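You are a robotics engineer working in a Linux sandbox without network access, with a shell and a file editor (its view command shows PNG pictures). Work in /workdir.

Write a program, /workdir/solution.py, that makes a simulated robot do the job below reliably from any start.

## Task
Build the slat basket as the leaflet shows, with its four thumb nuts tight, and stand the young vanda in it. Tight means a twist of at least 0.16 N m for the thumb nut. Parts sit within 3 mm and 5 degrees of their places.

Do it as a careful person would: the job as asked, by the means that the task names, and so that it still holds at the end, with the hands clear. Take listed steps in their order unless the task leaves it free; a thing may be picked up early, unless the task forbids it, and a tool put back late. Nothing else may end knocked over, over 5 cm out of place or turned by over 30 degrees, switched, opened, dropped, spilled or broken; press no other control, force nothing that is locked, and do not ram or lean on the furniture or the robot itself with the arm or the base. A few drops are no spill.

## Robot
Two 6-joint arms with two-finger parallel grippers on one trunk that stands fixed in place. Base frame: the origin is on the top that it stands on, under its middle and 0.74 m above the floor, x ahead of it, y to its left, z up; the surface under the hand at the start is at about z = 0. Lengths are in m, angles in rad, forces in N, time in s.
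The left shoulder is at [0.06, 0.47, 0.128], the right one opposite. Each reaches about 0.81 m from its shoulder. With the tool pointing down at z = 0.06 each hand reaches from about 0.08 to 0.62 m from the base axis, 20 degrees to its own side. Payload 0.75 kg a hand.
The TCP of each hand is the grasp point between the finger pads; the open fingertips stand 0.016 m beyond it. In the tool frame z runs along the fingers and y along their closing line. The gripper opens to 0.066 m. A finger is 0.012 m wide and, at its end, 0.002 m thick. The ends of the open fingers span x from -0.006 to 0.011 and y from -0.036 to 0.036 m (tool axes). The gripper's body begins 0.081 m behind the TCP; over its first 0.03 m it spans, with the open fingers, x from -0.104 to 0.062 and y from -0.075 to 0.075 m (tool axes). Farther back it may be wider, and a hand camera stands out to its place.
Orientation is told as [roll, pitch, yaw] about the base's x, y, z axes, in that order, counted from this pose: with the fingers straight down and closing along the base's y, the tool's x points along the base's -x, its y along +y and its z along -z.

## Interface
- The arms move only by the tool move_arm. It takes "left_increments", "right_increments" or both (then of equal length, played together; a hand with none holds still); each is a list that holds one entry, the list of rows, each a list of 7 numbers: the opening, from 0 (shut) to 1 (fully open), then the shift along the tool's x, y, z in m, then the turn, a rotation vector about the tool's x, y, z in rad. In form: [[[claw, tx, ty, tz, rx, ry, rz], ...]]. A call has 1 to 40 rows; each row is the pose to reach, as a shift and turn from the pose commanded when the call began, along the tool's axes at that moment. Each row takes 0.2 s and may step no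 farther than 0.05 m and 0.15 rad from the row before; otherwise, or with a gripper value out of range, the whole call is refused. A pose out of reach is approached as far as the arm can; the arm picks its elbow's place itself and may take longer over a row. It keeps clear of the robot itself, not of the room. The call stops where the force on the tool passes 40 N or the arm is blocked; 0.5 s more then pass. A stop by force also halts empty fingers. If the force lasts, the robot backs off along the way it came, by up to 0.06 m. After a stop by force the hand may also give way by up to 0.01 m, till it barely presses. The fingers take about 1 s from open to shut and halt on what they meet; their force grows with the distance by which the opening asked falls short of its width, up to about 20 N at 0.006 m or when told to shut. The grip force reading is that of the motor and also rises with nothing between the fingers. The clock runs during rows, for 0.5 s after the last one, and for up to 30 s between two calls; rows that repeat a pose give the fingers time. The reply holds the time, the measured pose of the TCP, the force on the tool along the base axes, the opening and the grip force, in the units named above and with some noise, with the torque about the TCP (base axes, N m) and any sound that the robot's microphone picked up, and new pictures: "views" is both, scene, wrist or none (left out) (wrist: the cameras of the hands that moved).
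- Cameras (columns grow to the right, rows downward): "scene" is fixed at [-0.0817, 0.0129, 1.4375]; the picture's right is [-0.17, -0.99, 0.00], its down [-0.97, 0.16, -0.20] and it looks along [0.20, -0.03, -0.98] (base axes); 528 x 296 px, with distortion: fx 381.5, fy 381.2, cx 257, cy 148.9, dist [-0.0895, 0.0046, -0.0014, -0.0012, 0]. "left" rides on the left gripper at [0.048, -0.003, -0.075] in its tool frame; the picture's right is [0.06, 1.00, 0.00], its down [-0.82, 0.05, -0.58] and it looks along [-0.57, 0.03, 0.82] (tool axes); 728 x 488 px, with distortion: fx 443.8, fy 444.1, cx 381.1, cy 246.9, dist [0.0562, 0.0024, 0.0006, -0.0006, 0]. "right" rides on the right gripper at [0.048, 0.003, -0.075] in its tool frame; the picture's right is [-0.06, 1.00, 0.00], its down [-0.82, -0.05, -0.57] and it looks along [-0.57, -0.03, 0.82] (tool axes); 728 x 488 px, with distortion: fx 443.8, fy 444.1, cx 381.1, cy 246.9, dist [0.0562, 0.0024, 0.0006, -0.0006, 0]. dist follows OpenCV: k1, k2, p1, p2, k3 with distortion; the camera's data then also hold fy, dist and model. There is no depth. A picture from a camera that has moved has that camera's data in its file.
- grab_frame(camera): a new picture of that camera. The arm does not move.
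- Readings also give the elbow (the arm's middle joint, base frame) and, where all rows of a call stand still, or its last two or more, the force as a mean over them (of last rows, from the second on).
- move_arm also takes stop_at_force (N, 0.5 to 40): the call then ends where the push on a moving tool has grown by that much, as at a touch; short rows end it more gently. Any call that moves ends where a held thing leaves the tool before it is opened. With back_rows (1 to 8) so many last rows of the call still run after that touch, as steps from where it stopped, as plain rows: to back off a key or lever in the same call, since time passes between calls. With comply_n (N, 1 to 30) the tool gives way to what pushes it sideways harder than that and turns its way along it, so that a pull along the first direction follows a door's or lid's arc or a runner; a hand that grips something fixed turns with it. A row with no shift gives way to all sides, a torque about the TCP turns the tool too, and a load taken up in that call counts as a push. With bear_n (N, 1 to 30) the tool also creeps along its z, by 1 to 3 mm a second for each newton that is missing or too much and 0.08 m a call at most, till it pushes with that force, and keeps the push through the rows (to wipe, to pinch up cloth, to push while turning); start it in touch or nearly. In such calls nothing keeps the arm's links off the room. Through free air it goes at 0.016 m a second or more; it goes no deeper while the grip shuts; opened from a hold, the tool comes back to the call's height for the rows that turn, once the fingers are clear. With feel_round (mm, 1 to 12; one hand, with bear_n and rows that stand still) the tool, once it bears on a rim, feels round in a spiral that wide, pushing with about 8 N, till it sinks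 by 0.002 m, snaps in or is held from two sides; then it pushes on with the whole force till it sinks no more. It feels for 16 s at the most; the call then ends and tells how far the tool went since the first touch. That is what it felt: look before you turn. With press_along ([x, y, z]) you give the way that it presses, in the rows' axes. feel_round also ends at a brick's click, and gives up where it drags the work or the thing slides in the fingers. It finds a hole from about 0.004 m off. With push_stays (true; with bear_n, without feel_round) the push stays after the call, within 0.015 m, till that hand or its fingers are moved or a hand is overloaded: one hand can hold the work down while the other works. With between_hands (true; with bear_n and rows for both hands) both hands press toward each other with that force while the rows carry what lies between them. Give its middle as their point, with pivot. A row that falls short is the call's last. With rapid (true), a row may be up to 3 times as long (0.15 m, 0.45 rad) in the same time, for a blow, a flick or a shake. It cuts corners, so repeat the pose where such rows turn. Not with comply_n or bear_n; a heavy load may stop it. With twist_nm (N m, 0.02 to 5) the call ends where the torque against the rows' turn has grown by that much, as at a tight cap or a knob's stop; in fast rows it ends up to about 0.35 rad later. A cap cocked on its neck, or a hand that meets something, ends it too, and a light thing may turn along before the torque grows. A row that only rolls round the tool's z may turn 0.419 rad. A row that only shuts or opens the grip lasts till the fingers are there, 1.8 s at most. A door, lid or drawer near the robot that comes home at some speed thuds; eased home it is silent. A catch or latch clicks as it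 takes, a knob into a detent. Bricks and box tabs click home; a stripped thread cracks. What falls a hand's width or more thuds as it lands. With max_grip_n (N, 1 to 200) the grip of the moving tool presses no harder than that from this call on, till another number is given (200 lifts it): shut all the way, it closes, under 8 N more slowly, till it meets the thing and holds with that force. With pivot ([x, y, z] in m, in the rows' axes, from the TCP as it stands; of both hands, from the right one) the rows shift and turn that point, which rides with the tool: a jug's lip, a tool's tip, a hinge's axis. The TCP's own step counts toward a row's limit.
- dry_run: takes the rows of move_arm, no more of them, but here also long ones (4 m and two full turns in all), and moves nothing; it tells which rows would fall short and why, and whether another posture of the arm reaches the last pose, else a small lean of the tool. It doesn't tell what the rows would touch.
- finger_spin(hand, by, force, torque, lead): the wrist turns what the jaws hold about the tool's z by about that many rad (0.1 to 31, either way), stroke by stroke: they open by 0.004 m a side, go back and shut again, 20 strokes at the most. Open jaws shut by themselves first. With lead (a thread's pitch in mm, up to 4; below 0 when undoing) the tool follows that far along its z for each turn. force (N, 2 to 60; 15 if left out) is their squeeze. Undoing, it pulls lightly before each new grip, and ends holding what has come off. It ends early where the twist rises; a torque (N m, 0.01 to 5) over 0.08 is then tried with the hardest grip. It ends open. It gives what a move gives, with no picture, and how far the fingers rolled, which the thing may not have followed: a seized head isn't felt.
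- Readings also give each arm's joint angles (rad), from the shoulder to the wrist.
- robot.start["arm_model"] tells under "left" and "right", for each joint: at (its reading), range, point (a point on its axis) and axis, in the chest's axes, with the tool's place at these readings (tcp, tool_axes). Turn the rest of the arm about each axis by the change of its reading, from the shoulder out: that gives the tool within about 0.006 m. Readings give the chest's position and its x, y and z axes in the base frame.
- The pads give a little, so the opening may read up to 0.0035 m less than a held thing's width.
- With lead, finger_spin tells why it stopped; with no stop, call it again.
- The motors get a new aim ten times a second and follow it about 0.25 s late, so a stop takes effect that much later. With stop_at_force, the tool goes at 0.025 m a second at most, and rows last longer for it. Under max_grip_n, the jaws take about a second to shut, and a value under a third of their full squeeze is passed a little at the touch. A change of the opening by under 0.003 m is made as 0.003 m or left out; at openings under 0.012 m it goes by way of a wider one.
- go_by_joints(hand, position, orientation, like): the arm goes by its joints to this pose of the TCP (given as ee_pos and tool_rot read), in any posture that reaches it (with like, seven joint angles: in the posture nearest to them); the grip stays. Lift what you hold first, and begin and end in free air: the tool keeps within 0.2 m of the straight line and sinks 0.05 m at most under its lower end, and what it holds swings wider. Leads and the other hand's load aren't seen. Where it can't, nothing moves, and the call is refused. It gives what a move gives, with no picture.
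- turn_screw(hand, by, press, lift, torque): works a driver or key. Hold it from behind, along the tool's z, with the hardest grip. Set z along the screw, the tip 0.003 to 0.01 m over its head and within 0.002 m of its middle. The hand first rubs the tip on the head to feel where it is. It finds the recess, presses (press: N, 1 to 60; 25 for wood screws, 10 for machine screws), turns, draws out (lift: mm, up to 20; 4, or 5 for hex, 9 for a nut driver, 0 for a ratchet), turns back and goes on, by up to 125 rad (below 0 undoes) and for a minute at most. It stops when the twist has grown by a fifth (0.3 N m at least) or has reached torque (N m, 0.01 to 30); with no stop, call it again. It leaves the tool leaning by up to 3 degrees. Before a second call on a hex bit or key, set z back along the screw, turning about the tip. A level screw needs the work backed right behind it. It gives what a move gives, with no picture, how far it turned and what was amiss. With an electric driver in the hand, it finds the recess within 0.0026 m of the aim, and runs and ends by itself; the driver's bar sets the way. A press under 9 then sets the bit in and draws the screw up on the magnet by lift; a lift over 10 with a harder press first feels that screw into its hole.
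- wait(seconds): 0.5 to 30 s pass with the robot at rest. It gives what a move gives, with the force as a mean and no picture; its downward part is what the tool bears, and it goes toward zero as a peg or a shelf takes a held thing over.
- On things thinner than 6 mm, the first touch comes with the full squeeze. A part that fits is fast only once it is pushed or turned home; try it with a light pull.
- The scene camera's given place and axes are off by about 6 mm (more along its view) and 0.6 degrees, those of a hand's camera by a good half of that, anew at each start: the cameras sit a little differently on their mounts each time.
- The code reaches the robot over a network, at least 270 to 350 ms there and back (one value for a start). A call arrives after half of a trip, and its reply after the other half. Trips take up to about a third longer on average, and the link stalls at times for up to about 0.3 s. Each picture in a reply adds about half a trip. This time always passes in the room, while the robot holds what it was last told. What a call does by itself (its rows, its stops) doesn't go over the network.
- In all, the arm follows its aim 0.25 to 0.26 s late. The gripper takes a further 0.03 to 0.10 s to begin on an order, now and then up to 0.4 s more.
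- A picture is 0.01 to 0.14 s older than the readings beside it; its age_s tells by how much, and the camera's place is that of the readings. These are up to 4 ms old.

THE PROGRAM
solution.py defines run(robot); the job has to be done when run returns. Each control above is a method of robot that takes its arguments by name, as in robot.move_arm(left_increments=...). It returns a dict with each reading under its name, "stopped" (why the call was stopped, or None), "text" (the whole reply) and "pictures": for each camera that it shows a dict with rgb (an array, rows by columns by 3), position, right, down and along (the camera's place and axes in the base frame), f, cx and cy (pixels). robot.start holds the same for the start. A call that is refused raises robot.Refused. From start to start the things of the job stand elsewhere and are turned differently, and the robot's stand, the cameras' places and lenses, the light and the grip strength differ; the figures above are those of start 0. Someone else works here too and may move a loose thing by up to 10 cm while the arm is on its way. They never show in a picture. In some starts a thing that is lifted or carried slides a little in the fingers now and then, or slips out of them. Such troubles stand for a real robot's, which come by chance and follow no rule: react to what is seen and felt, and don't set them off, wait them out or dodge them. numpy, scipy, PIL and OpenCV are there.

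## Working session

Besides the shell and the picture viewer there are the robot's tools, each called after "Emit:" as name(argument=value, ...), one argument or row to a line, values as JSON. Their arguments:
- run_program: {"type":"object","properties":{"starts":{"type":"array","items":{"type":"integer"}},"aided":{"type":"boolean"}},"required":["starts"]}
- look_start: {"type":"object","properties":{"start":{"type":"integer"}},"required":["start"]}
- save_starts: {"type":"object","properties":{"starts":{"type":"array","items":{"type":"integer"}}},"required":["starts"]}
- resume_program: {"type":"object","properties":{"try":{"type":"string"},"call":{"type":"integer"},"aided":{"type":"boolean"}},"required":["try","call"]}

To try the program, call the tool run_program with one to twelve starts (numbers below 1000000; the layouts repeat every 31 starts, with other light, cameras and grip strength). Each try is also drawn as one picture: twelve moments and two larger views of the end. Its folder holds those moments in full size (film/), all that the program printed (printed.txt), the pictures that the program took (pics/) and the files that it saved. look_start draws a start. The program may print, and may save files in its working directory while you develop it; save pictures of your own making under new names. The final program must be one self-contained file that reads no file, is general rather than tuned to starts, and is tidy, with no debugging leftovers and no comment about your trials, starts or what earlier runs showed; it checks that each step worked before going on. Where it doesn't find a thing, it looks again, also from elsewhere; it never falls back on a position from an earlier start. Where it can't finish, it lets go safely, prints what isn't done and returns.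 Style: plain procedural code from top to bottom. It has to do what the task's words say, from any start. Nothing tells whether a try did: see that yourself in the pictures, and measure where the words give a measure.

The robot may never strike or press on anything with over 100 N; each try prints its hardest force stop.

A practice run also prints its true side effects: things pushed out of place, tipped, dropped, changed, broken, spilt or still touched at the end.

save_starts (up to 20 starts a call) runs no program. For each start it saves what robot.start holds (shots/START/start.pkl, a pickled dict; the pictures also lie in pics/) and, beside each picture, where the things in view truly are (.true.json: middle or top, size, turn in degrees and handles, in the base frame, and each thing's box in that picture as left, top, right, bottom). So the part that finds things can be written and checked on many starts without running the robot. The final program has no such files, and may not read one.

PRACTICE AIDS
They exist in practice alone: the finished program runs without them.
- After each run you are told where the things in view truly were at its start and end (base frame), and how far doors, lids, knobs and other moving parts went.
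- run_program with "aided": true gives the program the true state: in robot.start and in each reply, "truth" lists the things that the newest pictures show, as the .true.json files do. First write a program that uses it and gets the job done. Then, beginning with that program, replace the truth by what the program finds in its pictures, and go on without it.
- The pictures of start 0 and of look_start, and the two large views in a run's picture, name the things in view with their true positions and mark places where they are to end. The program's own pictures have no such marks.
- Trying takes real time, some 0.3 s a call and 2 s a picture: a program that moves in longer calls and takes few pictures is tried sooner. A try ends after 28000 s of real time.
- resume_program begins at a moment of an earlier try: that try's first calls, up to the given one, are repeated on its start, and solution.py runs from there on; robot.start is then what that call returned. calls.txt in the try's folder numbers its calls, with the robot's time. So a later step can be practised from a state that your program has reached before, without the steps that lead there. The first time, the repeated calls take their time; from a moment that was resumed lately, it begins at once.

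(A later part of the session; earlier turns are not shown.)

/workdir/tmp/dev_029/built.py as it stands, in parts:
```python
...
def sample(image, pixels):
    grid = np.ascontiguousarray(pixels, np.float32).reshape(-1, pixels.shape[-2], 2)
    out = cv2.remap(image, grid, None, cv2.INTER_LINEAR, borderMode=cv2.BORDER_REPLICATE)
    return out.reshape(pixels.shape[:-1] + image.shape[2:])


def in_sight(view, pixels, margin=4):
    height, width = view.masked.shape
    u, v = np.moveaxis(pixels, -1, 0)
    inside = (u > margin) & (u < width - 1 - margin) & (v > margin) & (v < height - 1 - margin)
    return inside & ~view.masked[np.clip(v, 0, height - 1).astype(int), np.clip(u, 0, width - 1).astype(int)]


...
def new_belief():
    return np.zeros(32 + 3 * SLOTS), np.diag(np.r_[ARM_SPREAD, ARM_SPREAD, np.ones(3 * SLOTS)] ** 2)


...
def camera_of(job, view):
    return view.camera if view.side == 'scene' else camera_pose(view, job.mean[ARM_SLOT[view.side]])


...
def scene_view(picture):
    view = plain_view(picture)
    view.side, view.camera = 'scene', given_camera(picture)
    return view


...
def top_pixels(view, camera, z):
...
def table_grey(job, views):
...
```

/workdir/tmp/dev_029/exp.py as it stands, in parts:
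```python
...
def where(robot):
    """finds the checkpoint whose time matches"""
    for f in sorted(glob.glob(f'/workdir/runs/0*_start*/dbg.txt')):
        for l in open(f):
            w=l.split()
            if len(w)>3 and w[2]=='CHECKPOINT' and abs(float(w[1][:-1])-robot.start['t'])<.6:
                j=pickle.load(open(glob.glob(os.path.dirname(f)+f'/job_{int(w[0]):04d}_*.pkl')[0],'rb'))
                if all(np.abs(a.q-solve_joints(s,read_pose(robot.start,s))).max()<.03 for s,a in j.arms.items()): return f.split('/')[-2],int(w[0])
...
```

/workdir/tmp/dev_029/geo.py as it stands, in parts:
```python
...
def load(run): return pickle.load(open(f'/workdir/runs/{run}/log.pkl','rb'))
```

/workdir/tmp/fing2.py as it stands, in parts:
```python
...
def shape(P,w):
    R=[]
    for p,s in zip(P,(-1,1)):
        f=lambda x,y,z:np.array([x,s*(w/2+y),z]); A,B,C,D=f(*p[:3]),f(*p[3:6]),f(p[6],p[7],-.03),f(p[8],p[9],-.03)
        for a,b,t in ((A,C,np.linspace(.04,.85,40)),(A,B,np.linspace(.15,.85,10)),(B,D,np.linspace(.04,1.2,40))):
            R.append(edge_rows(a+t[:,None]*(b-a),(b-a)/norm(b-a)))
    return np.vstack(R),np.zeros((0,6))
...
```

```bash
cd /workdir; cat dev/m_find.py
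```

```text
from m_move import *

# ---------------------------------------------------------------- finding loose things by their holes

TABLE_CORNER, TABLE_CELLS = np.array([-.12, -.68]), (840, 1360)    # a top view with 1 mm cells


def top_pixels(view, camera, z):
    rows, columns = TABLE_CELLS
    x, y = np.meshgrid(np.arange(3.5, rows, 8), np.arange(3.5, columns, 8), indexing='ij')
    points = np.dstack([x / 1000 + TABLE_CORNER[0], y / 1000 + TABLE_CORNER[1], np.full(x.shape, z)])
    seen = carry(inverse(camera), points)
    pixels = np.where((seen[..., 2:] > .3 * norm(seen)[..., None]) & (norm(seen)[..., None] < 2 * camera[2, 3]), project(view, seen), -1e4)
    return cv2.resize(pixels.astype(np.float32), (columns, rows))


def table_grey(job, views):
    x, y = np.mgrid[.05:.46:.008, -.45:.45:.008]
    colours = []
    for view in views:
        pixels = project(view, carry(inverse(camera_of(job, view)), np.dstack([x, y, 0 * x])))
        colours.append(sample(view.rgb, pixels)[in_sight(view, pixels)])
    return np.median(np.vstack(colours), 0)


def on_table(job, points, margin):
    """Which points lie that far from the robot's feet and not behind the leaflet's edge."""
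    points = np.c_[points[:, :2], np.full(len(points), .01)]
    inner, balls = carry(inverse(job.room), points), np.vstack([FIXTURES, job.leaflet_balls])
    before = (inner[:, 0] < job.leaflet[0] + .02 - margin) | (np.abs(inner[:, 1] - job.leaflet[1]) > LEAFLET_HALF_WIDTH - .02 + margin)
    return (norm(points[:, None] - balls[:, :3]) > balls[:, 3] - .01 + 1.5 * margin).all(1) & before


def table_cells(job):
    x, y = np.mgrid[-.08:.7:.03, -.63:.64:.03]
    cells = np.c_[x.ravel(), y.ravel(), np.full(x.size, .01)]
    inner = carry(inverse(job.room), cells)
    reach = np.min([norm(cells[:, :2] - at[:2]) for at in SHOULDER.values()], 0)
    return cells[on_table(job, cells, .02) & (reach < .66) & (np.abs(inner[:, 1]) < ROOM_HALF_WIDTH - .05) & (inner[:, 0] < .28) & (np.abs(inner[:, :2]).max(1) > .08)]


def holes_in(view, camera):
    """Pixels of spots that are darker than all round them and about as large as the parts' holes."""
    pixels = top_pixels(view, camera, .01)
    free = cv2.erode(cv2.remap((~view.masked).astype(np.uint8), pixels, None, cv2.INTER_NEAREST), np.ones((11, 11), np.uint8))
    x, y, w, h = cv2.boundingRect(free)
    if min(w, h) < 20:
        return np.zeros((0, 2))
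    pixels, free = pixels[y:y + h, x:x + w], free[y:y + h, x:x + w]
    light = cv2.GaussianBlur(np.log(sample(view.rgb[..., 0].astype(np.float32), pixels) + 12), (0, 0), 1)
    around = [np.roll(light, (round(5 * np.cos(a)), round(5 * np.sin(a))), (0, 1)) for a in np.arange(12) * np.pi / 6]
    depth = cv2.GaussianBlur((np.min(around, 0) + np.mean(around, 0)) / 2 - light, (0, 0), 1)
    rows, columns = np.nonzero((depth == cv2.dilate(depth, np.ones((9, 9), np.uint8))) & (depth > .09) & (np.min(around, 0) - light > .07) & (free > 0))
    found = []
    for k in np.argsort(-depth[rows, columns])[:40]:
        window = np.s_[max(rows[k] - 3, 0):rows[k] + 4, max(columns[k] - 3, 0):columns[k] + 4]
        weight = np.maximum(depth[window] - .3 * depth[rows[k], columns[k]], 0)
        found.append((pixels[window] * weight[..., None]).sum((0, 1)) / weight.sum())
    return np.reshape(found, (-1, 2))


def colour_kind(job, view, T, points):
    """What the colour at these points of a body is like: pale wood or brass, dark wood, or no colour at all."""
    pixels = project(view, carry(T, points))
    pixels = pixels[in_sight(view, pixels, 1)]
    if len(pixels) < 4:
        return None
    red, green, blue = np.median(sample(view.rgb, pixels), 0) / job.grey[view.side] + .02
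    if red - blue < .17 * red:
        return 'plain'
    return 'pale' if green - blue > .4 * (red - blue) else 'dark'


BAR_MIDDLE = np.c_[np.r_[-.07, -.068, np.linspace(-.052, -.032, 8), np.linspace(.032, .052, 8), .068, .07], np.zeros(20)]
NUT_FACE = .007 * np.c_[np.cos(np.arange(12) * np.pi / 6), np.sin(np.arange(12) * np.pi / 6)]
FACES = {'pale': (BAR_MIDDLE, SLAT_TALL, ('pale',)), 'dark': (BAR_MIDDLE, SLAT_TALL, ('dark',)),
         'strap': (BAR_MIDDLE, STRAP_TALL, ('plain',)), 'nut': (NUT_FACE, NUT_TALL, ('plain', 'pale'))}


def looks_like(job, view, T, kind):
    points, z, colours = FACES[kind]
    return colour_kind(job, view, T, np.c_[points, np.full(len(points), z)]) in colours


def bar_from_hole(view, camera, hole, z):
    """The pose of the bar with this hole at one end whose long edges show best."""
    spot = on_plane(camera, pixel_rays(view, hole), z)
    poses = flat_pose(spot[0], spot[1], np.radians(np.arange(0, 360, 1.))) @ shift(x=PITCH)
    along = np.linspace(-.072, .072, 30)
    lines = [np.c_[along, np.full(30, sign * y), np.full(30, z)] for sign in (-1, 1) for y in (.006, .01)]
    lines += [np.c_[np.full(30, x), along / 14, np.full(30, z)] for x in (-.073, -.078)]
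    pixels = project(view, carry(inverse(camera) @ poses, np.vstack(lines)))
    colour, seen = sample(view.lab, pixels).reshape(360, 3, 2, 30, 3), in_sight(view, pixels).reshape(360, 3, 2, 30).all(2)
    contrast = np.sqrt(norm(colour[:, :, 0] - colour[:, :, 1])) * seen
    inner = np.sqrt(norm(colour[:, 0, 0] - colour[:, 1, 0])) * seen[:, 0] * seen[:, 1]
    score = ((contrast.sum(2) / (seen.sum(2) + 3)) @ [1, 1, .5] - inner.sum(1) / (seen[:, 0].sum(1) + 3)) * (seen[:, :2].sum((1, 2)) > 14)
    return poses[np.argmax(score)]


def body_spread(*sizes):
    return np.diag(sizes) ** 2.


def convincing(job, view, fit, kind):
    share, support = {'nut': (.6, .85), 'strap': (.3, .6)}.get(kind, (.22, .68))
    return bool(fit) and fit.support > support and fit.count > share * len(SHAPES[kind][0]) and looks_like(job, view, fit.T, kind)


def candidates(job, view, holes):
    """Slats, straps and nuts that fit the picture round these holes, best first."""
    camera, found = camera_of(job, view), []
    for hole in holes:
        spot = on_plane(camera, pixel_rays(view, hole), NUT_TALL)
        colour = colour_kind(job, view, inverse(camera), spot + np.c_[.8 * NUT_FACE, np.zeros(12)])
        for kind in [kind for kind, face in FACES.items() if colour in face[2]]:
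            T = flat_pose(spot[0], spot[1], 0) if kind == 'nut' else bar_from_hole(view, camera, hole, FACES[kind][1])
            fit = fit_edges(view, SHAPES[kind], inverse(camera) @ T, body_spread(.002, .002, .002, .01, .01, .03), reach=5)
            if convincing(job, view, fit, kind) and abs((camera @ fit.T)[2, 3]) < .008:
                found.append((kind, fit))
    kept = []
    for kind, fit in sorted(found, key=lambda item: -item[1].support * item[1].count):
        if not any(overlap(camera @ fit.T, kind, camera @ other.T, sort) for sort, other in kept):
            kept.append((kind, fit))
    return kept


def spine(T, kind):
    return carry(T, np.c_[np.linspace(-.065, .065, 14) * (kind != 'nut'), np.zeros((14, 2))])[:, :2]


def overlap(A, kind, B, sort):
    return norm(spine(A, kind)[:, None] - spine(B, sort)).min() < .013


def best_matches(image, pattern, count=4):
    """The poses at which a pattern, a function of the distances along and across, best matches a top view with 3 mm cells."""
    grid, yaws = np.dstack([*np.mgrid[-38:39, -38:39] * .003, np.zeros((77, 77))]), np.radians(np.arange(-90, 90, 4))
    kernels = [pattern(*np.abs(np.moveaxis(carry(turn(2, -yaw), grid), -1, 0))[:2]) for yaw in yaws]
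    scores, poses = np.array([cv2.filter2D(np.float32(image), -1, np.float32(kernel)) for kernel in kernels]), []
    for _ in range(count):
        k, row, column = np.unravel_index(np.argmax(scores), scores.shape)
        poses.append(flat_pose(*(TABLE_CORNER + np.array([row, column]) * .003 + .001), yaws[k]))
        scores[np.abs(wrap(yaws - yaws[k], np.pi)) < .3, max(row - 8, 0):row + 9, max(column - 8, 0):column + 9] = -1e9
    return poses


def base_pattern(x, y):
    wood = ((x < .075) & (np.abs(y - PITCH) < .009)) | ((x < .037) & (y < .075))
    return np.where(wood, 1 + 2. * (x > .04), -.8 * ((x < .088) & (y < .088)))


def base_guesses(job, view):
    """The likeliest poses of the bare base, by matching its outline in a top view of the picture."""
    pixels = top_pixels(view, camera_of(job, view), .02)[1::3, 1::3]
    red, green, blue = np.moveaxis(sample(view.rgb, pixels) / job.grey[view.side], -1, 0)
    wooden = np.clip((red - blue) / (red + .02) / .15 - 1.3, -1, 1)
    return best_matches(np.where(green - blue > .35 * (red - blue), wooden, -1) * in_sight(view, pixels), base_pattern)


def search_fit(view, shape, start, spread, tries, enough=.85, screens=(), favour=0.):
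    """The best of several fits begun at poses scattered round start; the one begun at start itself is favoured."""
    best, score, scatter = None, 0., np.random.default_rng(0).multivariate_normal(np.zeros(6), spread, tries)
    for k in range(tries):
        fit = fit_edges(view, shape, start @ twist_pose(scatter[k] * (k > 0)), spread, screens, 16)
        fit = fit and fit_edges(view, shape, fit.T, spread, screens, 6)
        if fit and fit.support > score:
            best, score = fit, fit.support + favour * (k == 0)
        if best and best.support > enough:
            break
    return best


def find_base(job, view):
    for T in base_guesses(job, view)[:2]:
        fit = search_fit(view, BASE, inverse(camera_of(job, view)) @ T, body_spread(.004, .004, .012, .04, .04, .04), 25)
        if fit and fit.count > 300 and fit.support > .75:
            return fit
    return None


def facing_like(job, view, thing, fit):
    """The fit, turned about the vertical as far as the thing's symmetry allows, to match the thing's known yaw."""
    angle = yaw_of(pose_of(job, thing)) - yaw_of(camera_of(job, view) @ fit.T)
    spin = turn(2, angle if thing.kind == 'nut' else angle - wrap(angle, np.pi))
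    A = adjoint(inverse(spin))
    return Record(**{**vars(fit), 'T': fit.T @ spin, 'offset': A @ fit.offset, 'cover': A @ fit.cover @ A.T})


def inside_basket(job, T):
    return np.abs((inverse(pose_of(job, job.base)) @ T)[:2, 3]).max() < .072


def basket_shape(job):
    """The base with what has been put on it; these parts have some play and count less."""
    return joined([BASE] + [moved_shape(SHAPES[kind], seat, 2) for kind, seat in job.placed if kind != 'vanda'])


def note_things(job, view):
    """Enters the loose parts that the picture shows, and counts against those that it should show and doesn't."""
    (camera, motion), sightings, absent = camera_motion(job, view), [], []
    eye, screens = camera[:3, 3], [(basket_shape(job)[1], inverse(camera) @ pose_of(job, job.base))]
    for thing in loose_parts(job):
        T, _, _, spread = expected(job, camera, motion, thing)
        line = np.c_[spine(pose_of(job, thing), thing.kind), np.full(14, .01)]
        shown = in_sight(view, project(view, carry(inverse(camera), line)), 12) & (norm(line - eye) < 1.8 * eye[2])
        shown[shown] = ~blocked_sight(job, eye, line[shown], [thing])
        if shown.mean() > .4:
            fit = fit_edges(view, SHAPES[thing.kind], T, 4 * spread + body_spread(.001, .001, .0005, .005, .005, .01), screens, reach=7)
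            if convincing(job, view, fit, thing.kind) and (thing.kind == 'nut' or fit.matched[np.abs(fit.points[:, 0]) > .056].sum() > 14):
                sightings.append((thing, fit))
            elif shown.all():
                absent.append(thing)
    holes = holes_in(view, camera)
    spots = on_plane(camera, pixel_rays(view, holes), .012)
    known = np.vstack([np.full((1, 2), 9.)] + [spine(camera @ fit.T, thing.kind) for thing, fit in sightings])
    fresh = (norm(spots[:, None, :2] - known).min(1) > .014) & ~blocked_sight(job, eye, spots, loose_parts(job))
    for kind, fit in candidates(job, view, holes[fresh]):
        T = camera @ fit.T
        if on_table(job, spine(T, kind), 0.).all() and not inside_basket(job, T) and not any(overlap(T, kind, camera @ other.T, thing.kind) for thing, other in sightings):
            same = [thing for thing in job.things if thing.kind == kind and norm((pose_of(job, thing) - T)[:2, 3]) < .016]
            thing = same[0] if same else add_thing(job, kind, T)
            sightings.append((thing, facing_like(job, view, thing, fit)))
    learn(job, view, sightings)
    found = [thing for thing, _ in sightings]
    for thing in loose_parts(job):
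        if not among(thing, found):
            thing.missed += among(thing, absent)
            covered = any(overlap(pose_of(job, thing), thing.kind, pose_of(job, other), other.kind) for other in found if other.kind != 'nut')
            if thing.missed > (thing.seen > 1) or covered:
                log('forget', thing.kind, thing.name, thing.seen, covered, pose_of(job, thing)[:2, 3] * 1000)  #D
                drop_thing(job, thing)
    return found


def loose_parts(job):
    return [thing for thing in job.things if thing.kind in FACES and not thing.stray]


def find_leaflet(job, view):
    """The middle of the leaflet's lower edge, counted from the base: there the table gives way to a bright sheet."""
    x, y = np.mgrid[.1:.36:.003, -.39:.39:.003]
    light = np.log(sample(view.lab[..., 0], project(view, carry(inverse(view.camera) @ job.room, np.dstack([x, y, 0 * x])))) + 5)
    rise = np.clip(np.roll(light, -2, 0) - np.roll(light, 2, 0), 0, .15)[2:-25].astype(np.float32)
    aside = np.abs(np.arange(-85, 86)[None] * .003)
    score = cv2.filter2D(rise, -1, np.where(aside < LEAFLET_HALF_WIDTH, 1, -1).astype(np.float32))
    row, column = np.unravel_index(np.argmax(score * (np.abs(y[0]) < .13)), score.shape)
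    return np.array([x[row + 2, 0], y[0, column]])


# ---------------------------------------------------------------- finding the vanda by its green

def green_of(job, view):
    red, green, blue = np.moveaxis(cv2.GaussianBlur(view.rgb / job.grey[view.side], (0, 0), 1), -1, 0)
    return cv2.GaussianBlur(np.clip((green - np.maximum(red, blue)) / (green + .06) / .08 - 1.5, -1, 1).astype(np.float32), (0, 0), 2.8)


def green_votes(job, views, points):
    """For each point, how green the pictures are there, summed over those that show it."""
    votes = np.zeros(points.shape[:-1])
    for view in views:
        if not hasattr(view, 'green'):
            view.green = green_of(job, view)
        seen = carry(inverse(camera_of(job, view)), points)
        pixels = project(view, seen)
        votes += sample(view.green, pixels) * (in_sight(view, pixels) & (seen[..., 2] > .05))
    return votes


def fit_vanda(job, views, start, reach=.005, tilting=False):
    """Slides and turns the vanda from start till its stem and its leaves' ribs lie on green; gives the pose and how green they are."""
    fits = []
    for T in both_ways(start):
        for spread in np.geomspace(reach, .0003, 9 + 9 * tilting):
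            x, y, swing, spin, a, b = job.dice.normal(0, spread, (6, 160)) * (np.arange(160) > 0)
            middle, tilt = shift(*carry(T, STEM)[-1]), shift(z=.028) @ turn(0, 8 * a * tilting) @ turn(1, 8 * b * tilting) @ shift(z=-.028)
            poses = middle @ flat_pose(x, y, 8 * swing) @ inverse(middle) @ T @ turn(2, 15 * spin) @ tilt
            score = green_votes(job, views, carry(poses, VANDA)).mean(1)
            T = poses[np.argmax(score)]
        fits.append((T, score.max()))
    return max(fits, key=lambda fit: fit[1])


def centre_stem(job, views, T):
    """Shifts the vanda till its stem is midway between the stem's two edges, wherever the pictures show both."""
    ways, misses, offsets, axis = [[.2, 0], [0, .2]], [0., 0.], np.linspace(-.015, .015, 61), carry(T, STEM)
    for view in views:
        aside = np.cross([0, 0, 1], axis[0] - camera_of(job, view)[:3, 3])
        pixels = project(view, carry(inverse(camera_of(job, view)), axis[:, None] + offsets[:, None] * aside / norm(aside)))
        green = (sample(view.green, pixels) + 1) / 2
        green = green[(green[:, [0, -1]].max(1) < .25) & (np.abs(.03 * green.mean(1) - .0115) < .002) & in_sight(view, pixels).all(1)]
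        if len(green) > 3:
            ways.append(aside[:2] / norm(aside))
            misses.append(np.median(green @ offsets / green.sum(1)))
    log('stem', np.round(np.degrees(np.arctan2(*np.transpose(ways)[::-1]))[2:]), np.array(misses[2:]) * 1000)  #D
    return shift(*np.linalg.lstsq(np.array(ways), np.array(misses), rcond=None)[0]) @ T


def find_vanda(job, views):
    """The pose of the vanda on the table, from its stem if it stands and from its leaves if it lies; None if the pictures don't agree on one."""
    x, y = np.mgrid[-.1:.7:.005, -.66:.66:.005]
    low, yaws = green_votes(job, views, np.dstack([x, y, .02 + 0 * x])), np.radians(np.arange(0, 360, 4))
    stem = np.mean([green_votes(job, views, np.dstack([x, y, z + 0 * x])) for z in np.linspace(.062, .13, 6)], 0)
    foot, crown = np.argmax(stem - .3 * np.maximum(low, 0)), np.argmax(cv2.GaussianBlur(np.maximum(low, 0), (0, 0), 4))
    standing = flat_pose(x.flat[foot], y.flat[foot], yaws)
    lying = (flat_pose(x.flat[crown], y.flat[crown], yaws)[:, None] @ shift(x=-.15, z=.0316) @ turn(1, 1.71) @ turn(2, yaws[:45:4])).reshape(-1, 4, 4)
    starts = [poses[np.argmax(green_votes(job, views, carry(poses, VANDA)).sum(1))] for poses in (standing, lying)]
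    T, green = max([fit_vanda(job, views, start, reach) for start, reach in zip(starts, (.005, .02))], key=lambda fit: fit[1])
    return T if green > .6 else None


# ---------------------------------------------------------------- finding a part that has fallen on its side or on another

HALF_SECTION = {'pale': (.008, .007), 'dark': (.008, .007), 'strap': (.008, .00125), 'nut': (.0105, .006)}    # half width, half height


def odd_cells(job, views):
    """A top view of how much the pictures differ from the bare table, where nothing known stands."""
    odd, count = 0, 0
    for view in views:
        pixels = top_pixels(view, camera_of(job, view), .008)[1::3, 1::3]
        rgb, seen = sample(view.rgb, pixels), in_sight(view, pixels)
        odd, count = odd + seen * np.clip(norm(np.log((rgb + 12.) / (cv2.medianBlur(rgb, 21) + 12.))) / .2 - .5, 0, 1), count + seen
    free, balls, cells = np.zeros(odd.shape, np.uint8), room_balls(job), table_cells(job)
    for value, discs in ((1, np.c_[cells, np.full(len(cells), .04)]), (0, balls[balls[:, 2] < .04])):
        for x, y, _, radius in (discs - [*TABLE_CORNER, 0, -.003]) / .003:
            cv2.circle(free, (round(y), round(x)), round(radius), value, -1)
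    return free * odd / (count + .3)


def fit_stray(job, view, kind, starts, spread, tries):
    """The best fit of a part in any posture near these poses; None unless it is convincing."""
    back, middle = inverse(camera_of(job, view)), np.c_[.6 * FACES[kind][0], np.full(len(FACES[kind][0]), HALF_SECTION[kind][1])]
    screens = [(basket_shape(job)[1], back @ pose_of(job, job.base))]
    fits = filter(None, [search_fit(view, SHAPES[kind], back @ T, spread, tries, screens=screens) for T in starts])
    fits = [fit for fit in fits if fit.count > .2 * len(SHAPES[kind][0]) and colour_kind(job, view, fit.T, middle) in FACES[kind][2]]
    fit = max(fits, key=lambda fit: fit.support, default=None)
    log('   stray fit', *(fit and (fit.count, fit.support, (inverse(back) @ fit.T)[:3, 3] * 1000, (inverse(back) @ fit.T)[:3, 2] * 100) or ()))  #D
    return fit if fit and fit.support > (.8 if kind == 'nut' else .62) else None


def meet_stray(job, views, kind):
    """Enters a part that these pictures show lying on its side or propped on another."""
    wide, tall = HALF_SECTION[kind]
    length, found = .01 if kind == 'nut' else .075, []
    lies = np.array([shift(z=wide) @ turn(0, -np.pi / 2 - .11 * (kind == 'strap')) @ shift(z=-tall), shift(z=.007)])
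    for guess in best_matches(odd_cells(job, views), lambda x, y: 1.3 * ((x < length) & (y < .007)) - .3 * ((x < length + .012) & (y < .024))):
        line = np.c_[spine(guess, kind), np.full(14, .008)]
        seen = [carry(inverse(camera_of(job, view)), line) for view in views]
        shown = [in_sight(view, project(view, points)).mean() - norm(points).mean() for view, points in zip(views, seen)]
        for view in [views[k] for k in np.argsort(shown)[-2:]]:
            fit = fit_stray(job, view, kind, (both_ways(guess)[:, None] @ lies).reshape(-1, 4, 4), body_spread(.004, .003, .003, .08, .05, .05), 6)
            found += [(fit.support, camera_of(job, view) @ fit.T)] if fit else []
    found = [(support, T) for support, T in found if not any(thing.kind == kind and norm((pose_of(job, thing) - T)[:3, 3]) < .012 for thing in job.things)]
    if found:
        add_thing(job, kind, max(found, key=lambda item: item[0])[1], stray=True)
```

View /workdir/runs/029_start55/film.png

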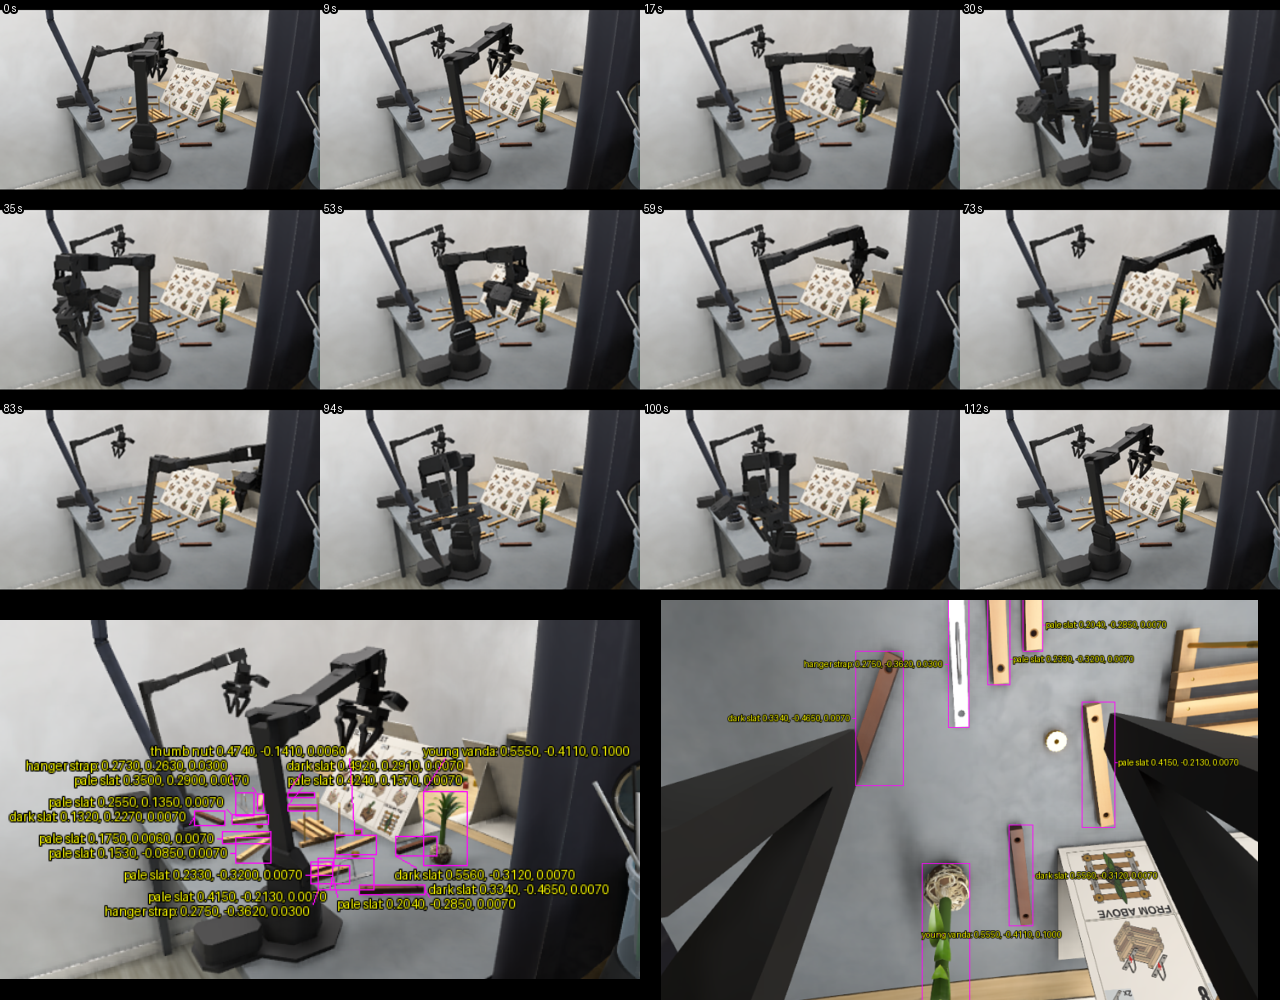

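```bash
cd /workdir; cat > tmp/s55.py <<'E'
import sys,pickle; sys.path.insert(0,'/workdir/dev')
import numpy as np, dbg, rec, cv2
from m_job import *
L=rec.load('029_start55')
p=L[5][2]['pictures']['scene']
job=Record(grey={},arms={}); job.mean,job.cover=new_belief()
scene=scene_view(p); job.grey['scene']=table_grey(job,[scene]); print(job.grey)
pixels = top_pixels(scene, camera_of(job, scene), .02)[1::3, 1::3]
top=sample(scene.rgb,pixels)
red, green, blue = np.moveaxis(top / job.grey['scene'], -1, 0)
wooden = np.clip((red - blue) / (red + .02) / .15 - 1.3, -1, 1)
im=np.where(green - blue > .35 * (red - blue), wooden, -1) * in_sight(scene, pixels)
a=np.hstack([top,np.dstack([(im+1)*127]*3)]).astype(np.uint8)
cv2.imwrite('tmp/a.png',np.vstack([cv2.resize(p['rgb'],(1362,763)),cv2.resize(a,(1362,420))])[...,::-1])
E
python3 tmp/s55.py
```

```text
{'scene': array([144., 141., 137.])}
```

View /workdir/tmp/a.png

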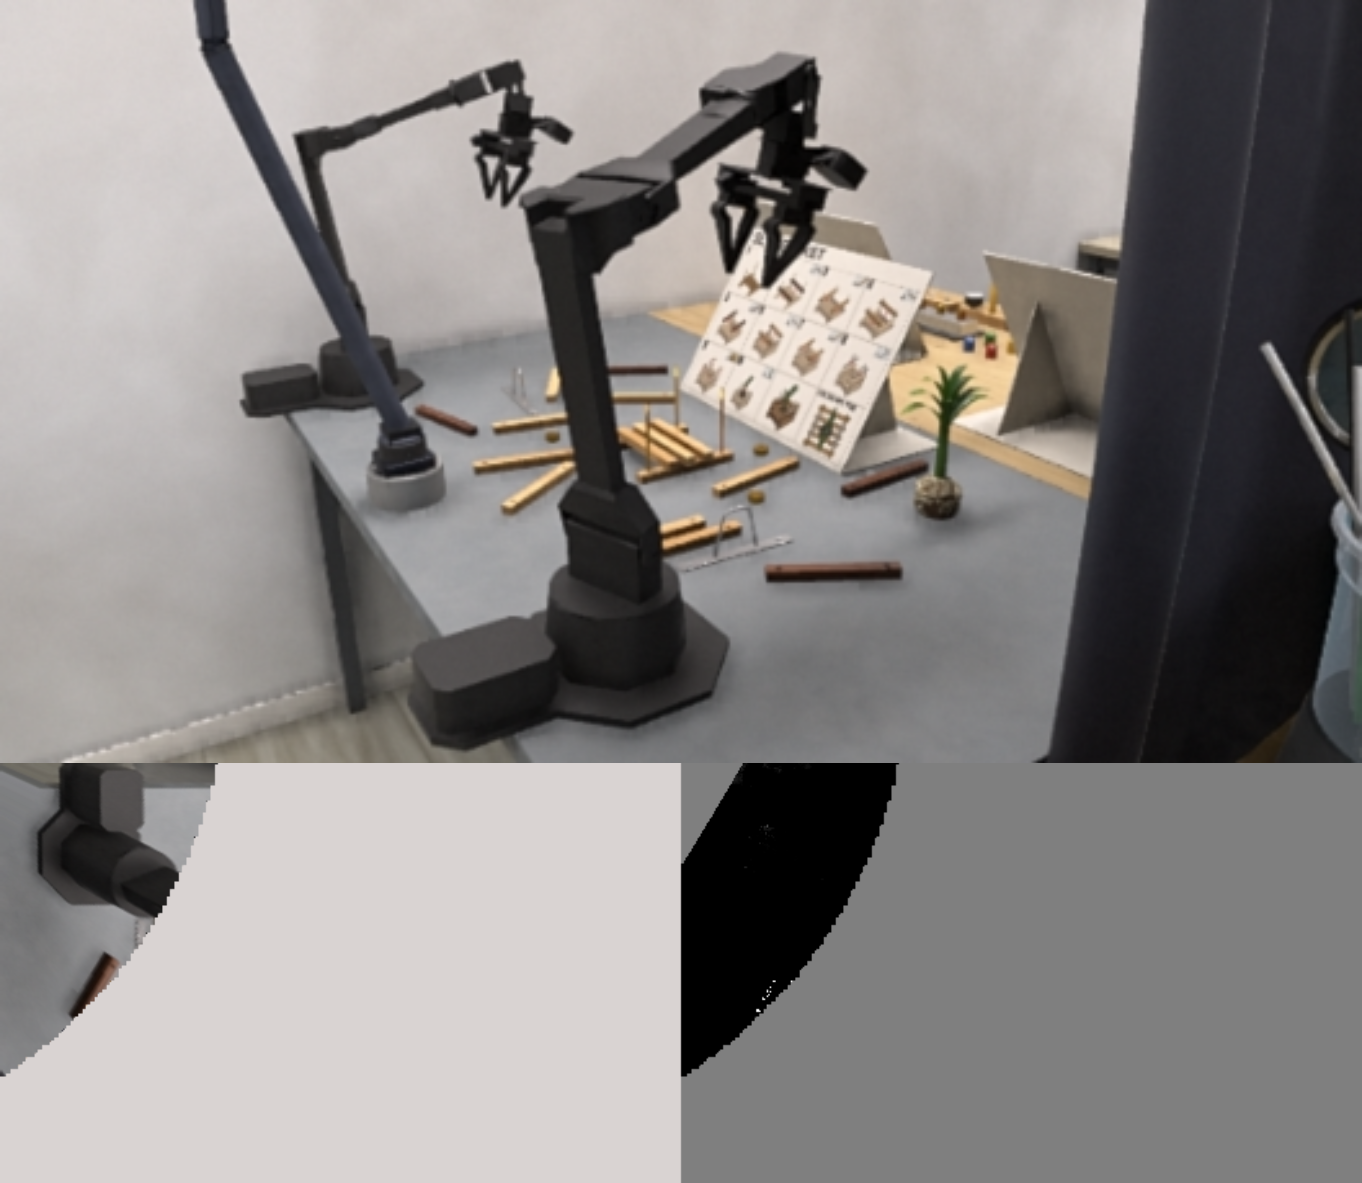

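```bash
cd /workdir; ls shots | tr '\n' ' '; python3 - <<'E'
import pickle,glob,numpy as np,json
np.set_printoptions(precision=2,suppress=True,linewidth=200)
for d in sorted(glob.glob('shots/*'),key=lambda d:int(d.split('/')[-1])):
    s=pickle.load(open(d+'/start.pkl','rb')); p=s['pictures']['scene']
    print(d[6:],np.array(p['position']),np.array(p['along']),p['rgb'].shape[:2],round(p['f']), np.array(s['left_ee_pos']), s['pictures']['left']['rgb'].shape[:2], round(s['pictures']['left']['f']))
for d in sorted(glob.glob('runs/02[69]_start*')):
    s=pickle.load(open(d+'/log.pkl','rb'))[2]; p=s['pictures']['scene']
    print(d[5:],np.array(p['position']),np.array(p['along']),p['rgb'].shape[:2],round(p['f']), np.array(s['left_ee_pos']), s['pictures']['left']['rgb'].shape[:2], round(s['pictures']['left']['f']))
E
```

```text
0 1 10 11 12 13 14 15 16 17 18 19 2 20 21 22 23 24 25 26 27 28 29 3 30 4 5 6 7 8 9 0 [-0.08  0.01  1.44] [ 0.2  -0.03 -0.98] (296, 528) 382 [0.32 0.14 0.22] (488, 728) 444
1 [0.02 0.09 1.18] [ 0.26 -0.04 -0.97] (296, 528) 354 [0.44 0.4  0.22] (488, 728) 444
2 [ 0.1  -0.12  1.11] [ 0.13  0.07 -0.99] (296, 528) 282 [0.33 0.12 0.22] (488, 728) 444
3 [0.05 0.09 1.08] [ 0.28 -0.02 -0.96] (296, 528) 343 [0.45 0.39 0.22] (488, 728) 444
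4 [ 0.05 -0.01  1.12] [ 0.22  0.05 -0.97] (296, 528) 363 [0.26 0.33 0.35] (488, 728) 444
5 [ 0.06 -0.06  1.11] [ 0.22 -0.03 -0.98] (296, 528) 382 [0.35 0.05 0.22] (488, 728) 444
6 [ 0.   -0.23  1.1 ] [ 0.25  0.29 -0.92] (296, 528) 318 [0.38 0.4  0.31] (488, 728) 444
7 [-0.11 -0.52  1.4 ] [ 0.29  0.3  -0.91] (296, 528) 382 [0.34 0.08 0.22] (488, 728) 444
8 [-0.2  -0.02  1.38] [ 0.39  0.01 -0.92] (296, 528) 382 [0.37 0.19 0.22] (488, 728) 444
9 [-0.14  0.21  1.47] [ 0.31 -0.18 -0.93] (296, 528) 371 [0.28 0.07 0.27] (488, 728) 444
10 [-0.14  0.25  1.43] [ 0.31 -0.15 -0.94] (296, 528) 359 [0.29 0.2  0.27] (488, 728) 444
11 [-0.03  0.27  1.11] [ 0.37 -0.21 -0.91] (296, 528) 325 [0.32 0.14 0.22] (488, 728) 444
12 [-0.24 -0.5   1.24] [ 0.37  0.36 -0.86] (296, 528) 382 [0.34 0.25 0.27] (488, 728) 444
13 [ 0.03 -0.15  1.16] [ 0.27  0.22 -0.94] (296, 528) 382 [0.28 0.38 0.27] (488, 728) 444
14 [-0.05 -0.22  1.07] [ 0.32  0.19 -0.93] (296, 528) 354 [0.37 0.2  0.22] (488, 728) 444
15 [-0.14 -0.16  1.46] [ 0.33  0.08 -0.94] (296, 528) 382 [0.34 0.11 0.22] (488, 728) 444
16 [ 0.09 -0.08  1.14] [ 0.13  0.01 -0.99] (296, 528) 337 [0.34 0.08 0.25] (488, 728) 444
17 [ 0.05 -0.28  1.12] [ 0.15  0.19 -0.97] (296, 528) 291 [0.33 0.14 0.22] (488, 728) 444
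18 [-0.14 -0.09  1.36] [ 0.32  0.12 -0.94] (296, 528) 382 [0.35 0.28 0.27] (488, 728) 444
19 [0.03 0.19 1.1 ] [ 0.29 -0.14 -0.95] (296, 528) 326 [0.33 0.12 0.22] (488, 728) 444
20 [-0.18 -0.2   1.43] [ 0.37  0.13 -0.92] (296, 528) 382 [0.32 0.14 0.25] (488, 728) 444
21 [ 0.03 -0.04  1.11] [ 0.22  0.01 -0.98] (296, 528) 310 [0.33 0.12 0.22] (488, 728) 444
22 [0.09 0.08 1.16] [ 0.16 -0.03 -0.99] (296, 528) 316 [0.32 0.15 0.22] (488, 728) 444
23 [ 0.04 -0.13  1.14] [ 0.22  0.15 -0.96] (296, 528) 366 [0.37 0.2  0.22] (488, 728) 444
24 [-0.04  0.07  1.08] [ 0.34 -0.1  -0.93] (296, 528) 306 [0.35 0.06 0.22] (488, 728) 444
25 [-0.26  0.13  1.47] [ 0.34 -0.05 -0.94] (296, 528) 382 [0.35 0.23 0.22] (488, 728) 444
26 [-0.06 -0.04  1.05] [ 0.37 -0.02 -0.93] (296, 528) 358 [0.33 0.13 0.22] (488, 728) 444
27 [0.03 0.01 1.15] [ 0.22  0.02 -0.98] (296, 528) 381 [0.33 0.26 0.29] (488, 728) 444
28 [-0.15 -0.17  1.53] [ 0.2   0.01 -0.98] (296, 528) 382 [0.28 0.08 0.27] (488, 728) 444
29 [ 0.02 -0.1   1.15] [ 0.22  0.06 -0.97] (296, 528) 376 [0.3  0.29 0.27] (488, 728) 444
30 [-0.08 -0.1   1.06] [ 0.25  0.14 -0.96] (296, 528) 327 [0.36 0.26 0.26] (488, 728) 444
026_start32 [0.03 0.05 1.18] [ 0.24 -0.03 -0.97] (296, 528) 360 [0.31 0.28 0.29] (488, 728) 444
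026_start33 [-0.07 -0.28  1.41] [ 0.23  0.16 -0.96] (296, 528) 380 [0.32 0.15 0.22] (488, 728) 444
026_start34 [-0.05  0.02  1.42] [ 0.29  0.02 -0.96] (296, 528) 382 [0.39 0.3  0.22] (488, 728) 444
026_start35 [-0.16 -0.69  1.19] [ 0.33  0.52 -0.79] (296, 528) 368 [0.35 0.39 0.3 ] (488, 728) 444
026_start36 [-0.04 -0.26  1.07] [ 0.33  0.16 -0.93] (296, 528) 375 [0.35 0.06 0.22] (488, 728) 444
026_start37 [ 0.02 -0.19  1.11] [ 0.21  0.23 -0.95] (296, 528) 361 [0.37 0.31 0.22] (488, 728) 444
026_start38 [-0.1  -0.11  1.47] [ 0.28  0.01 -0.96] (296, 528) 382 [0.34 0.09 0.22] (488, 728) 444
026_start39 [0.03 0.06 1.09] [ 0.28 -0.05 -0.96] (296, 528) 325 [0.3  0.19 0.26] (488, 728) 444
026_start40 [-0.17 -0.13  1.12] [ 0.44  0.05 -0.9 ] (296, 528) 382 [0.33 0.12 0.22] (488, 728) 444
026_start41 [-0.14  0.44  0.96] [ 0.39 -0.34 -0.86] (296, 528) 330 [0.3  0.18 0.24] (488, 728) 444
026_start42 [-0.15  0.02  1.48] [ 0.32 -0.02 -0.95] (296, 528) 382 [0.33 0.12 0.22] (488, 728) 444
026_start43 [-0.14  0.16  1.4 ] [ 0.3  -0.14 -0.94] (296, 528) 382 [0.41 0.3  0.22] (488, 728) 444
029_start44 [-0.01 -0.11  1.15] [ 0.31  0.18 -0.93] (296, 528) 373 [0.35 0.38 0.26] (488, 728) 444
029_start45 [ 0.06 -0.12  1.12] [ 0.23  0.11 -0.97] (296, 528) 366 [0.33 0.12 0.22] (488, 728) 444
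029_start46 [ 0.06 -0.14  1.15] [ 0.23  0.12 -0.97] (296, 528) 377 [0.28 0.06 0.27] (488, 728) 444
029_start47 [ 0.05 -0.23  1.13] [ 0.2   0.17 -0.97] (296, 528) 357 [0.35 0.04 0.22] (488, 728) 444
029_start48 [ 0.06 -0.26  1.13] [ 0.13  0.17 -0.98] (296, 528) 290 [0.33 0.14 0.22] (488, 728) 444
029_start49 [ 0.08 -0.13  1.06] [ 0.19  0.18 -0.97] (296, 528) 325 [0.29 0.2  0.31] (488, 728) 444
029_start50 [-0.05 -0.21  1.06] [ 0.33  0.15 -0.93] (296, 528) 341 [0.34 0.1  0.22] (488, 728) 444
029_start51 [ 0.04 -0.06  1.15] [ 0.22  0.02 -0.98] (296, 528) 352 [0.3  0.18 0.29] (488, 728) 444
029_start52 [-0.82 -1.46  1.39] [ 0.5   0.65 -0.57] (296, 528) 382 [0.33 0.13 0.22] (488, 728) 444
029_start53 [-0.06 -0.92  1.12] [ 0.31  0.64 -0.7 ] (296, 528) 382 [0.32 0.14 0.24] (488, 728) 444
029_start54 [0.03 0.1  1.15] [ 0.2  -0.04 -0.98] (296, 528) 271 [0.31 0.16 0.25] (488, 728) 444
029_start55 [-0.31 -1.19  0.55] [ 0.49  0.81 -0.33] (296, 528) 382 [0.34 0.08 0.22] (488, 728) 444
```

Emit:
save_starts(
  starts=[55,86,100,101,102,103,104,105,106,107,108,109,110,111,112,113,114,115,116,117],
)

```text
shots/55: start.pkl, pics/000_scene.true.json, pics/000_right.true.json, pics/000_left.true.json
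shots/86: start.pkl, pics/000_scene.true.json, pics/000_right.true.json, pics/000_left.true.json
shots/100: start.pkl, pics/000_scene.true.json, pics/000_right.true.json, pics/000_left.true.json
shots/101: start.pkl, pics/000_scene.true.json, pics/000_right.true.json, pics/000_left.true.json
shots/102: start.pkl, pics/000_scene.true.json, pics/000_right.true.json, pics/000_left.true.json
shots/103: start.pkl, pics/000_scene.true.json, pics/000_right.true.json, pics/000_left.true.json
shots/104: start.pkl, pics/000_scene.true.json, pics/000_right.true.json, pics/000_left.true.json
shots/105: start.pkl, pics/000_scene.true.json, pics/000_right.true.json, pics/000_left.true.json
shots/106: start.pkl, pics/000_scene.true.json, pics/000_right.true.json, pics/000_left.true.json
shots/107: start.pkl, pics/000_scene.true.json, pics/000_right.true.json, pics/000_left.true.json
shots/108: start.pkl, pics/000_scene.true.json, pics/000_right.true.json, pics/000_left.true.json
shots/109: start.pkl, pics/000_scene.true.json, pics/000_right.true.json, pics/000_left.true.json
shots/110: start.pkl, pics/000_scene.true.json, pics/000_right.true.json, pics/000_left.true.json
shots/111: start.pkl, pics/000_scene.true.json, pics/000_right.true.json, pics/000_left.true.json
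shots/112: start.pkl, pics/000_scene.true.json, pics/000_right.true.json, pics/000_left.true.json
shots/113: start.pkl, pics/000_scene.true.json, pics/000_right.true.json, pics/000_left.true.json
shots/114: start.pkl, pics/000_scene.true.json, pics/000_right.true.json, pics/000_left.true.json
shots/115: start.pkl, pics/000_scene.true.json, pics/000_right.true.json, pics/000_left.true.json
shots/116: start.pkl, pics/000_scene.true.json, pics/000_right.true.json, pics/000_left.true.json
shots/117: start.pkl, pics/000_scene.true.json, pics/000_right.true.json, pics/000_left.true.json
```

```bash
cd /workdir; cat > tmp/sc.py <<'E'
import pickle,glob,numpy as np,json,sys,cv2
np.set_printoptions(precision=2,suppress=True,linewidth=200)
ims=[]
for d in sorted(glob.glob('shots/*'),key=lambda d:int(d.split('/')[-1])):
    if int(d[6:])<int(sys.argv[1]): continue
    s=pickle.load(open(d+'/start.pkl','rb')); p=s['pictures']['scene']
    print(d[6:],np.array(p['position']),np.array(p['along']),round(p['f']), np.array(s['left_ee_pos']),np.array(s['right_ee_pos']),np.array(s['left_tool_rot']),np.array(s['right_tool_rot']))
    if p['along'][2]>-.85:
        im=p['rgb'].copy(); cv2.putText(im,d[6:],(5,20),0,.7,(255,0,0),2); ims.append(im)
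while len(ims)%3: ims.append(ims[0]*0)
cv2.imwrite('tmp/a.png',np.vstack([np.hstack(ims[k:k+3]) for k in range(0,len(ims),3)])[...,::-1])
E
python3 tmp/sc.py 31
```

```text
55 [-0.31 -1.19  0.55] [ 0.49  0.81 -0.33] 382 [0.34 0.08 0.22] [ 0.28 -0.22  0.29] [ 0.01  0.01 -0.01] [-0.01  0.01  0.  ]
86 [-0.09 -0.07  1.08] [ 0.4   0.05 -0.92] 382 [0.28 0.06 0.26] [ 0.41 -0.32  0.22] [ 0.02  0.01 -0.01] [-0.01  0.01  0.  ]
100 [ 0.08 -0.37  1.11] [ 0.2   0.26 -0.94] 332 [0.35 0.06 0.22] [ 0.31 -0.16  0.22] [ 0.01  0.01 -0.  ] [-0.01  0.01  0.01]
101 [-0.01 -0.05  1.08] [ 0.32  0.04 -0.95] 382 [0.37 0.2  0.22] [ 0.34 -0.09  0.22] [ 0.01  0.01 -0.  ] [-0.01  0.01  0.  ]
102 [-0.09 -0.22  1.14] [ 0.38  0.12 -0.92] 382 [0.34 0.1  0.26] [ 0.29 -0.2   0.28] [ 0.01  0.01 -0.01] [-0.01  0.01  0.  ]
103 [ 0.03 -0.12  1.13] [ 0.25  0.12 -0.96] 370 [0.36 0.2  0.22] [ 0.33 -0.11  0.22] [ 0.01  0.01 -0.  ] [-0.01  0.01  0.01]
104 [ 0.02 -0.02  1.16] [ 0.2  -0.04 -0.98] 310 [0.32 0.14 0.26] [ 0.32 -0.15  0.22] [ 0.01  0.01 -0.  ] [-0.01  0.01  0.01]
105 [-0.17 -0.57  0.76] [ 0.49  0.58 -0.65] 326 [0.29 0.2  0.31] [ 0.35 -0.07  0.22] [ 0.01  0.01 -0.  ] [-0.01  0.01  0.  ]
106 [-0.05  0.21  1.47] [ 0.26 -0.01 -0.97] 382 [0.34 0.49 0.28] [0.29 0.   0.22] [0.   0.01 0.  ] [-0.02  0.01  0.  ]
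107 [ 0.02 -0.04  1.12] [ 0.21  0.02 -0.98] 328 [0.31 0.17 0.28] [ 0.33 -0.12  0.26] [ 0.01  0.01 -0.  ] [-0.01  0.01  0.  ]
108 [ 0.07 -0.18  1.15] [ 0.2   0.15 -0.97] 379 [0.34 0.1  0.22] [ 0.31 -0.16  0.27] [ 0.01  0.01 -0.  ] [-0.01  0.01  0.  ]
109 [-0.14 -0.09  1.08] [ 0.4   0.05 -0.92] 382 [0.28 0.07 0.28] [ 0.35 -0.23  0.25] [ 0.01  0.01 -0.01] [-0.01  0.01  0.  ]
110 [-0.39 -0.71  1.13] [ 0.46  0.48 -0.74] 382 [0.32 0.15 0.26] [ 0.33 -0.14  0.25] [ 0.01  0.01 -0.01] [-0.01  0.01  0.01]
111 [ 0.09 -0.01  1.07] [ 0.21  0.08 -0.97] 341 [0.29 0.21 0.32] [ 0.29 -0.04  0.26] [ 0.01  0.01 -0.  ] [-0.01  0.01  0.  ]
112 [-0.05 -0.12  1.08] [ 0.31  0.05 -0.95] 360 [0.33 0.12 0.22] [ 0.32 -0.15  0.22] [ 0.01  0.01 -0.  ] [-0.01  0.01  0.01]
113 [-0.16 -0.63  1.27] [ 0.32  0.44 -0.84] 382 [0.3  0.19 0.28] [ 0.34 -0.11  0.26] [0.01 0.01 0.  ] [-0.01  0.01  0.01]
114 [-0.03 -0.02  1.1 ] [ 0.27 -0.   -0.96] 310 [0.33 0.13 0.22] [ 0.32 -0.14  0.22] [ 0.01  0.01 -0.01] [-0.01  0.01  0.01]
115 [-0.14  0.06  1.47] [ 0.32 -0.03 -0.95] 382 [0.3  0.19 0.29] [ 0.28 -0.08  0.26] [ 0.01  0.01 -0.  ] [-0.01  0.01  0.01]
116 [-0.21 -0.23  1.42] [ 0.35  0.19 -0.92] 382 [0.35 0.22 0.24] [ 0.33 -0.12  0.22] [ 0.01  0.01 -0.  ] [-0.01  0.01  0.  ]
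117 [0.04 0.21 1.07] [ 0.27 -0.23 -0.93] 271 [0.35 0.07 0.22] [ 0.29 -0.2   0.28] [ 0.02  0.01 -0.01] [-0.01  0.01  0.  ]
```

Emit:
save_starts(
  starts=[118,119,120,121,122,123,124,125,126,127,128,129,130,131,132,133,134,135,52,53],
)

```text
shots/118: start.pkl, pics/000_scene.true.json, pics/000_right.true.json, pics/000_left.true.json
shots/119: start.pkl, pics/000_scene.true.json, pics/000_right.true.json, pics/000_left.true.json
shots/120: start.pkl, pics/000_scene.true.json, pics/000_right.true.json, pics/000_left.true.json
shots/121: start.pkl, pics/000_scene.true.json, pics/000_right.true.json, pics/000_left.true.json
shots/122: start.pkl, pics/000_scene.true.json, pics/000_right.true.json, pics/000_left.true.json
shots/123: start.pkl, pics/000_scene.true.json, pics/000_right.true.json, pics/000_left.true.json
shots/124: start.pkl, pics/000_scene.true.json, pics/000_right.true.json, pics/000_left.true.json
shots/125: start.pkl, pics/000_scene.true.json, pics/000_right.true.json, pics/000_left.true.json
shots/126: start.pkl, pics/000_scene.true.json, pics/000_right.true.json, pics/000_left.true.json
shots/127: start.pkl, pics/000_scene.true.json, pics/000_right.true.json, pics/000_left.true.json
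shots/128: start.pkl, pics/000_scene.true.json, pics/000_right.true.json, pics/000_left.true.json
shots/129: start.pkl, pics/000_scene.true.json, pics/000_right.true.json, pics/000_left.true.json
shots/130: start.pkl, pics/000_scene.true.json, pics/000_right.true.json, pics/000_left.true.json
shots/131: start.pkl, pics/000_scene.true.json, pics/000_right.true.json, pics/000_left.true.json
shots/132: start.pkl, pics/000_scene.true.json, pics/000_right.true.json, pics/000_left.true.json
shots/133: start.pkl, pics/000_scene.true.json, pics/000_right.true.json, pics/000_left.true.json
shots/134: start.pkl, pics/000_scene.true.json, pics/000_right.true.json, pics/000_left.true.json
shots/135: start.pkl, pics/000_scene.true.json, pics/000_right.true.json, pics/000_left.true.json
shots/52: start.pkl, pics/000_scene.true.json, pics/000_right.true.json, pics/000_left.true.json
shots/53: start.pkl, pics/000_scene.true.json, pics/000_right.true.json, pics/000_left.true.json
```

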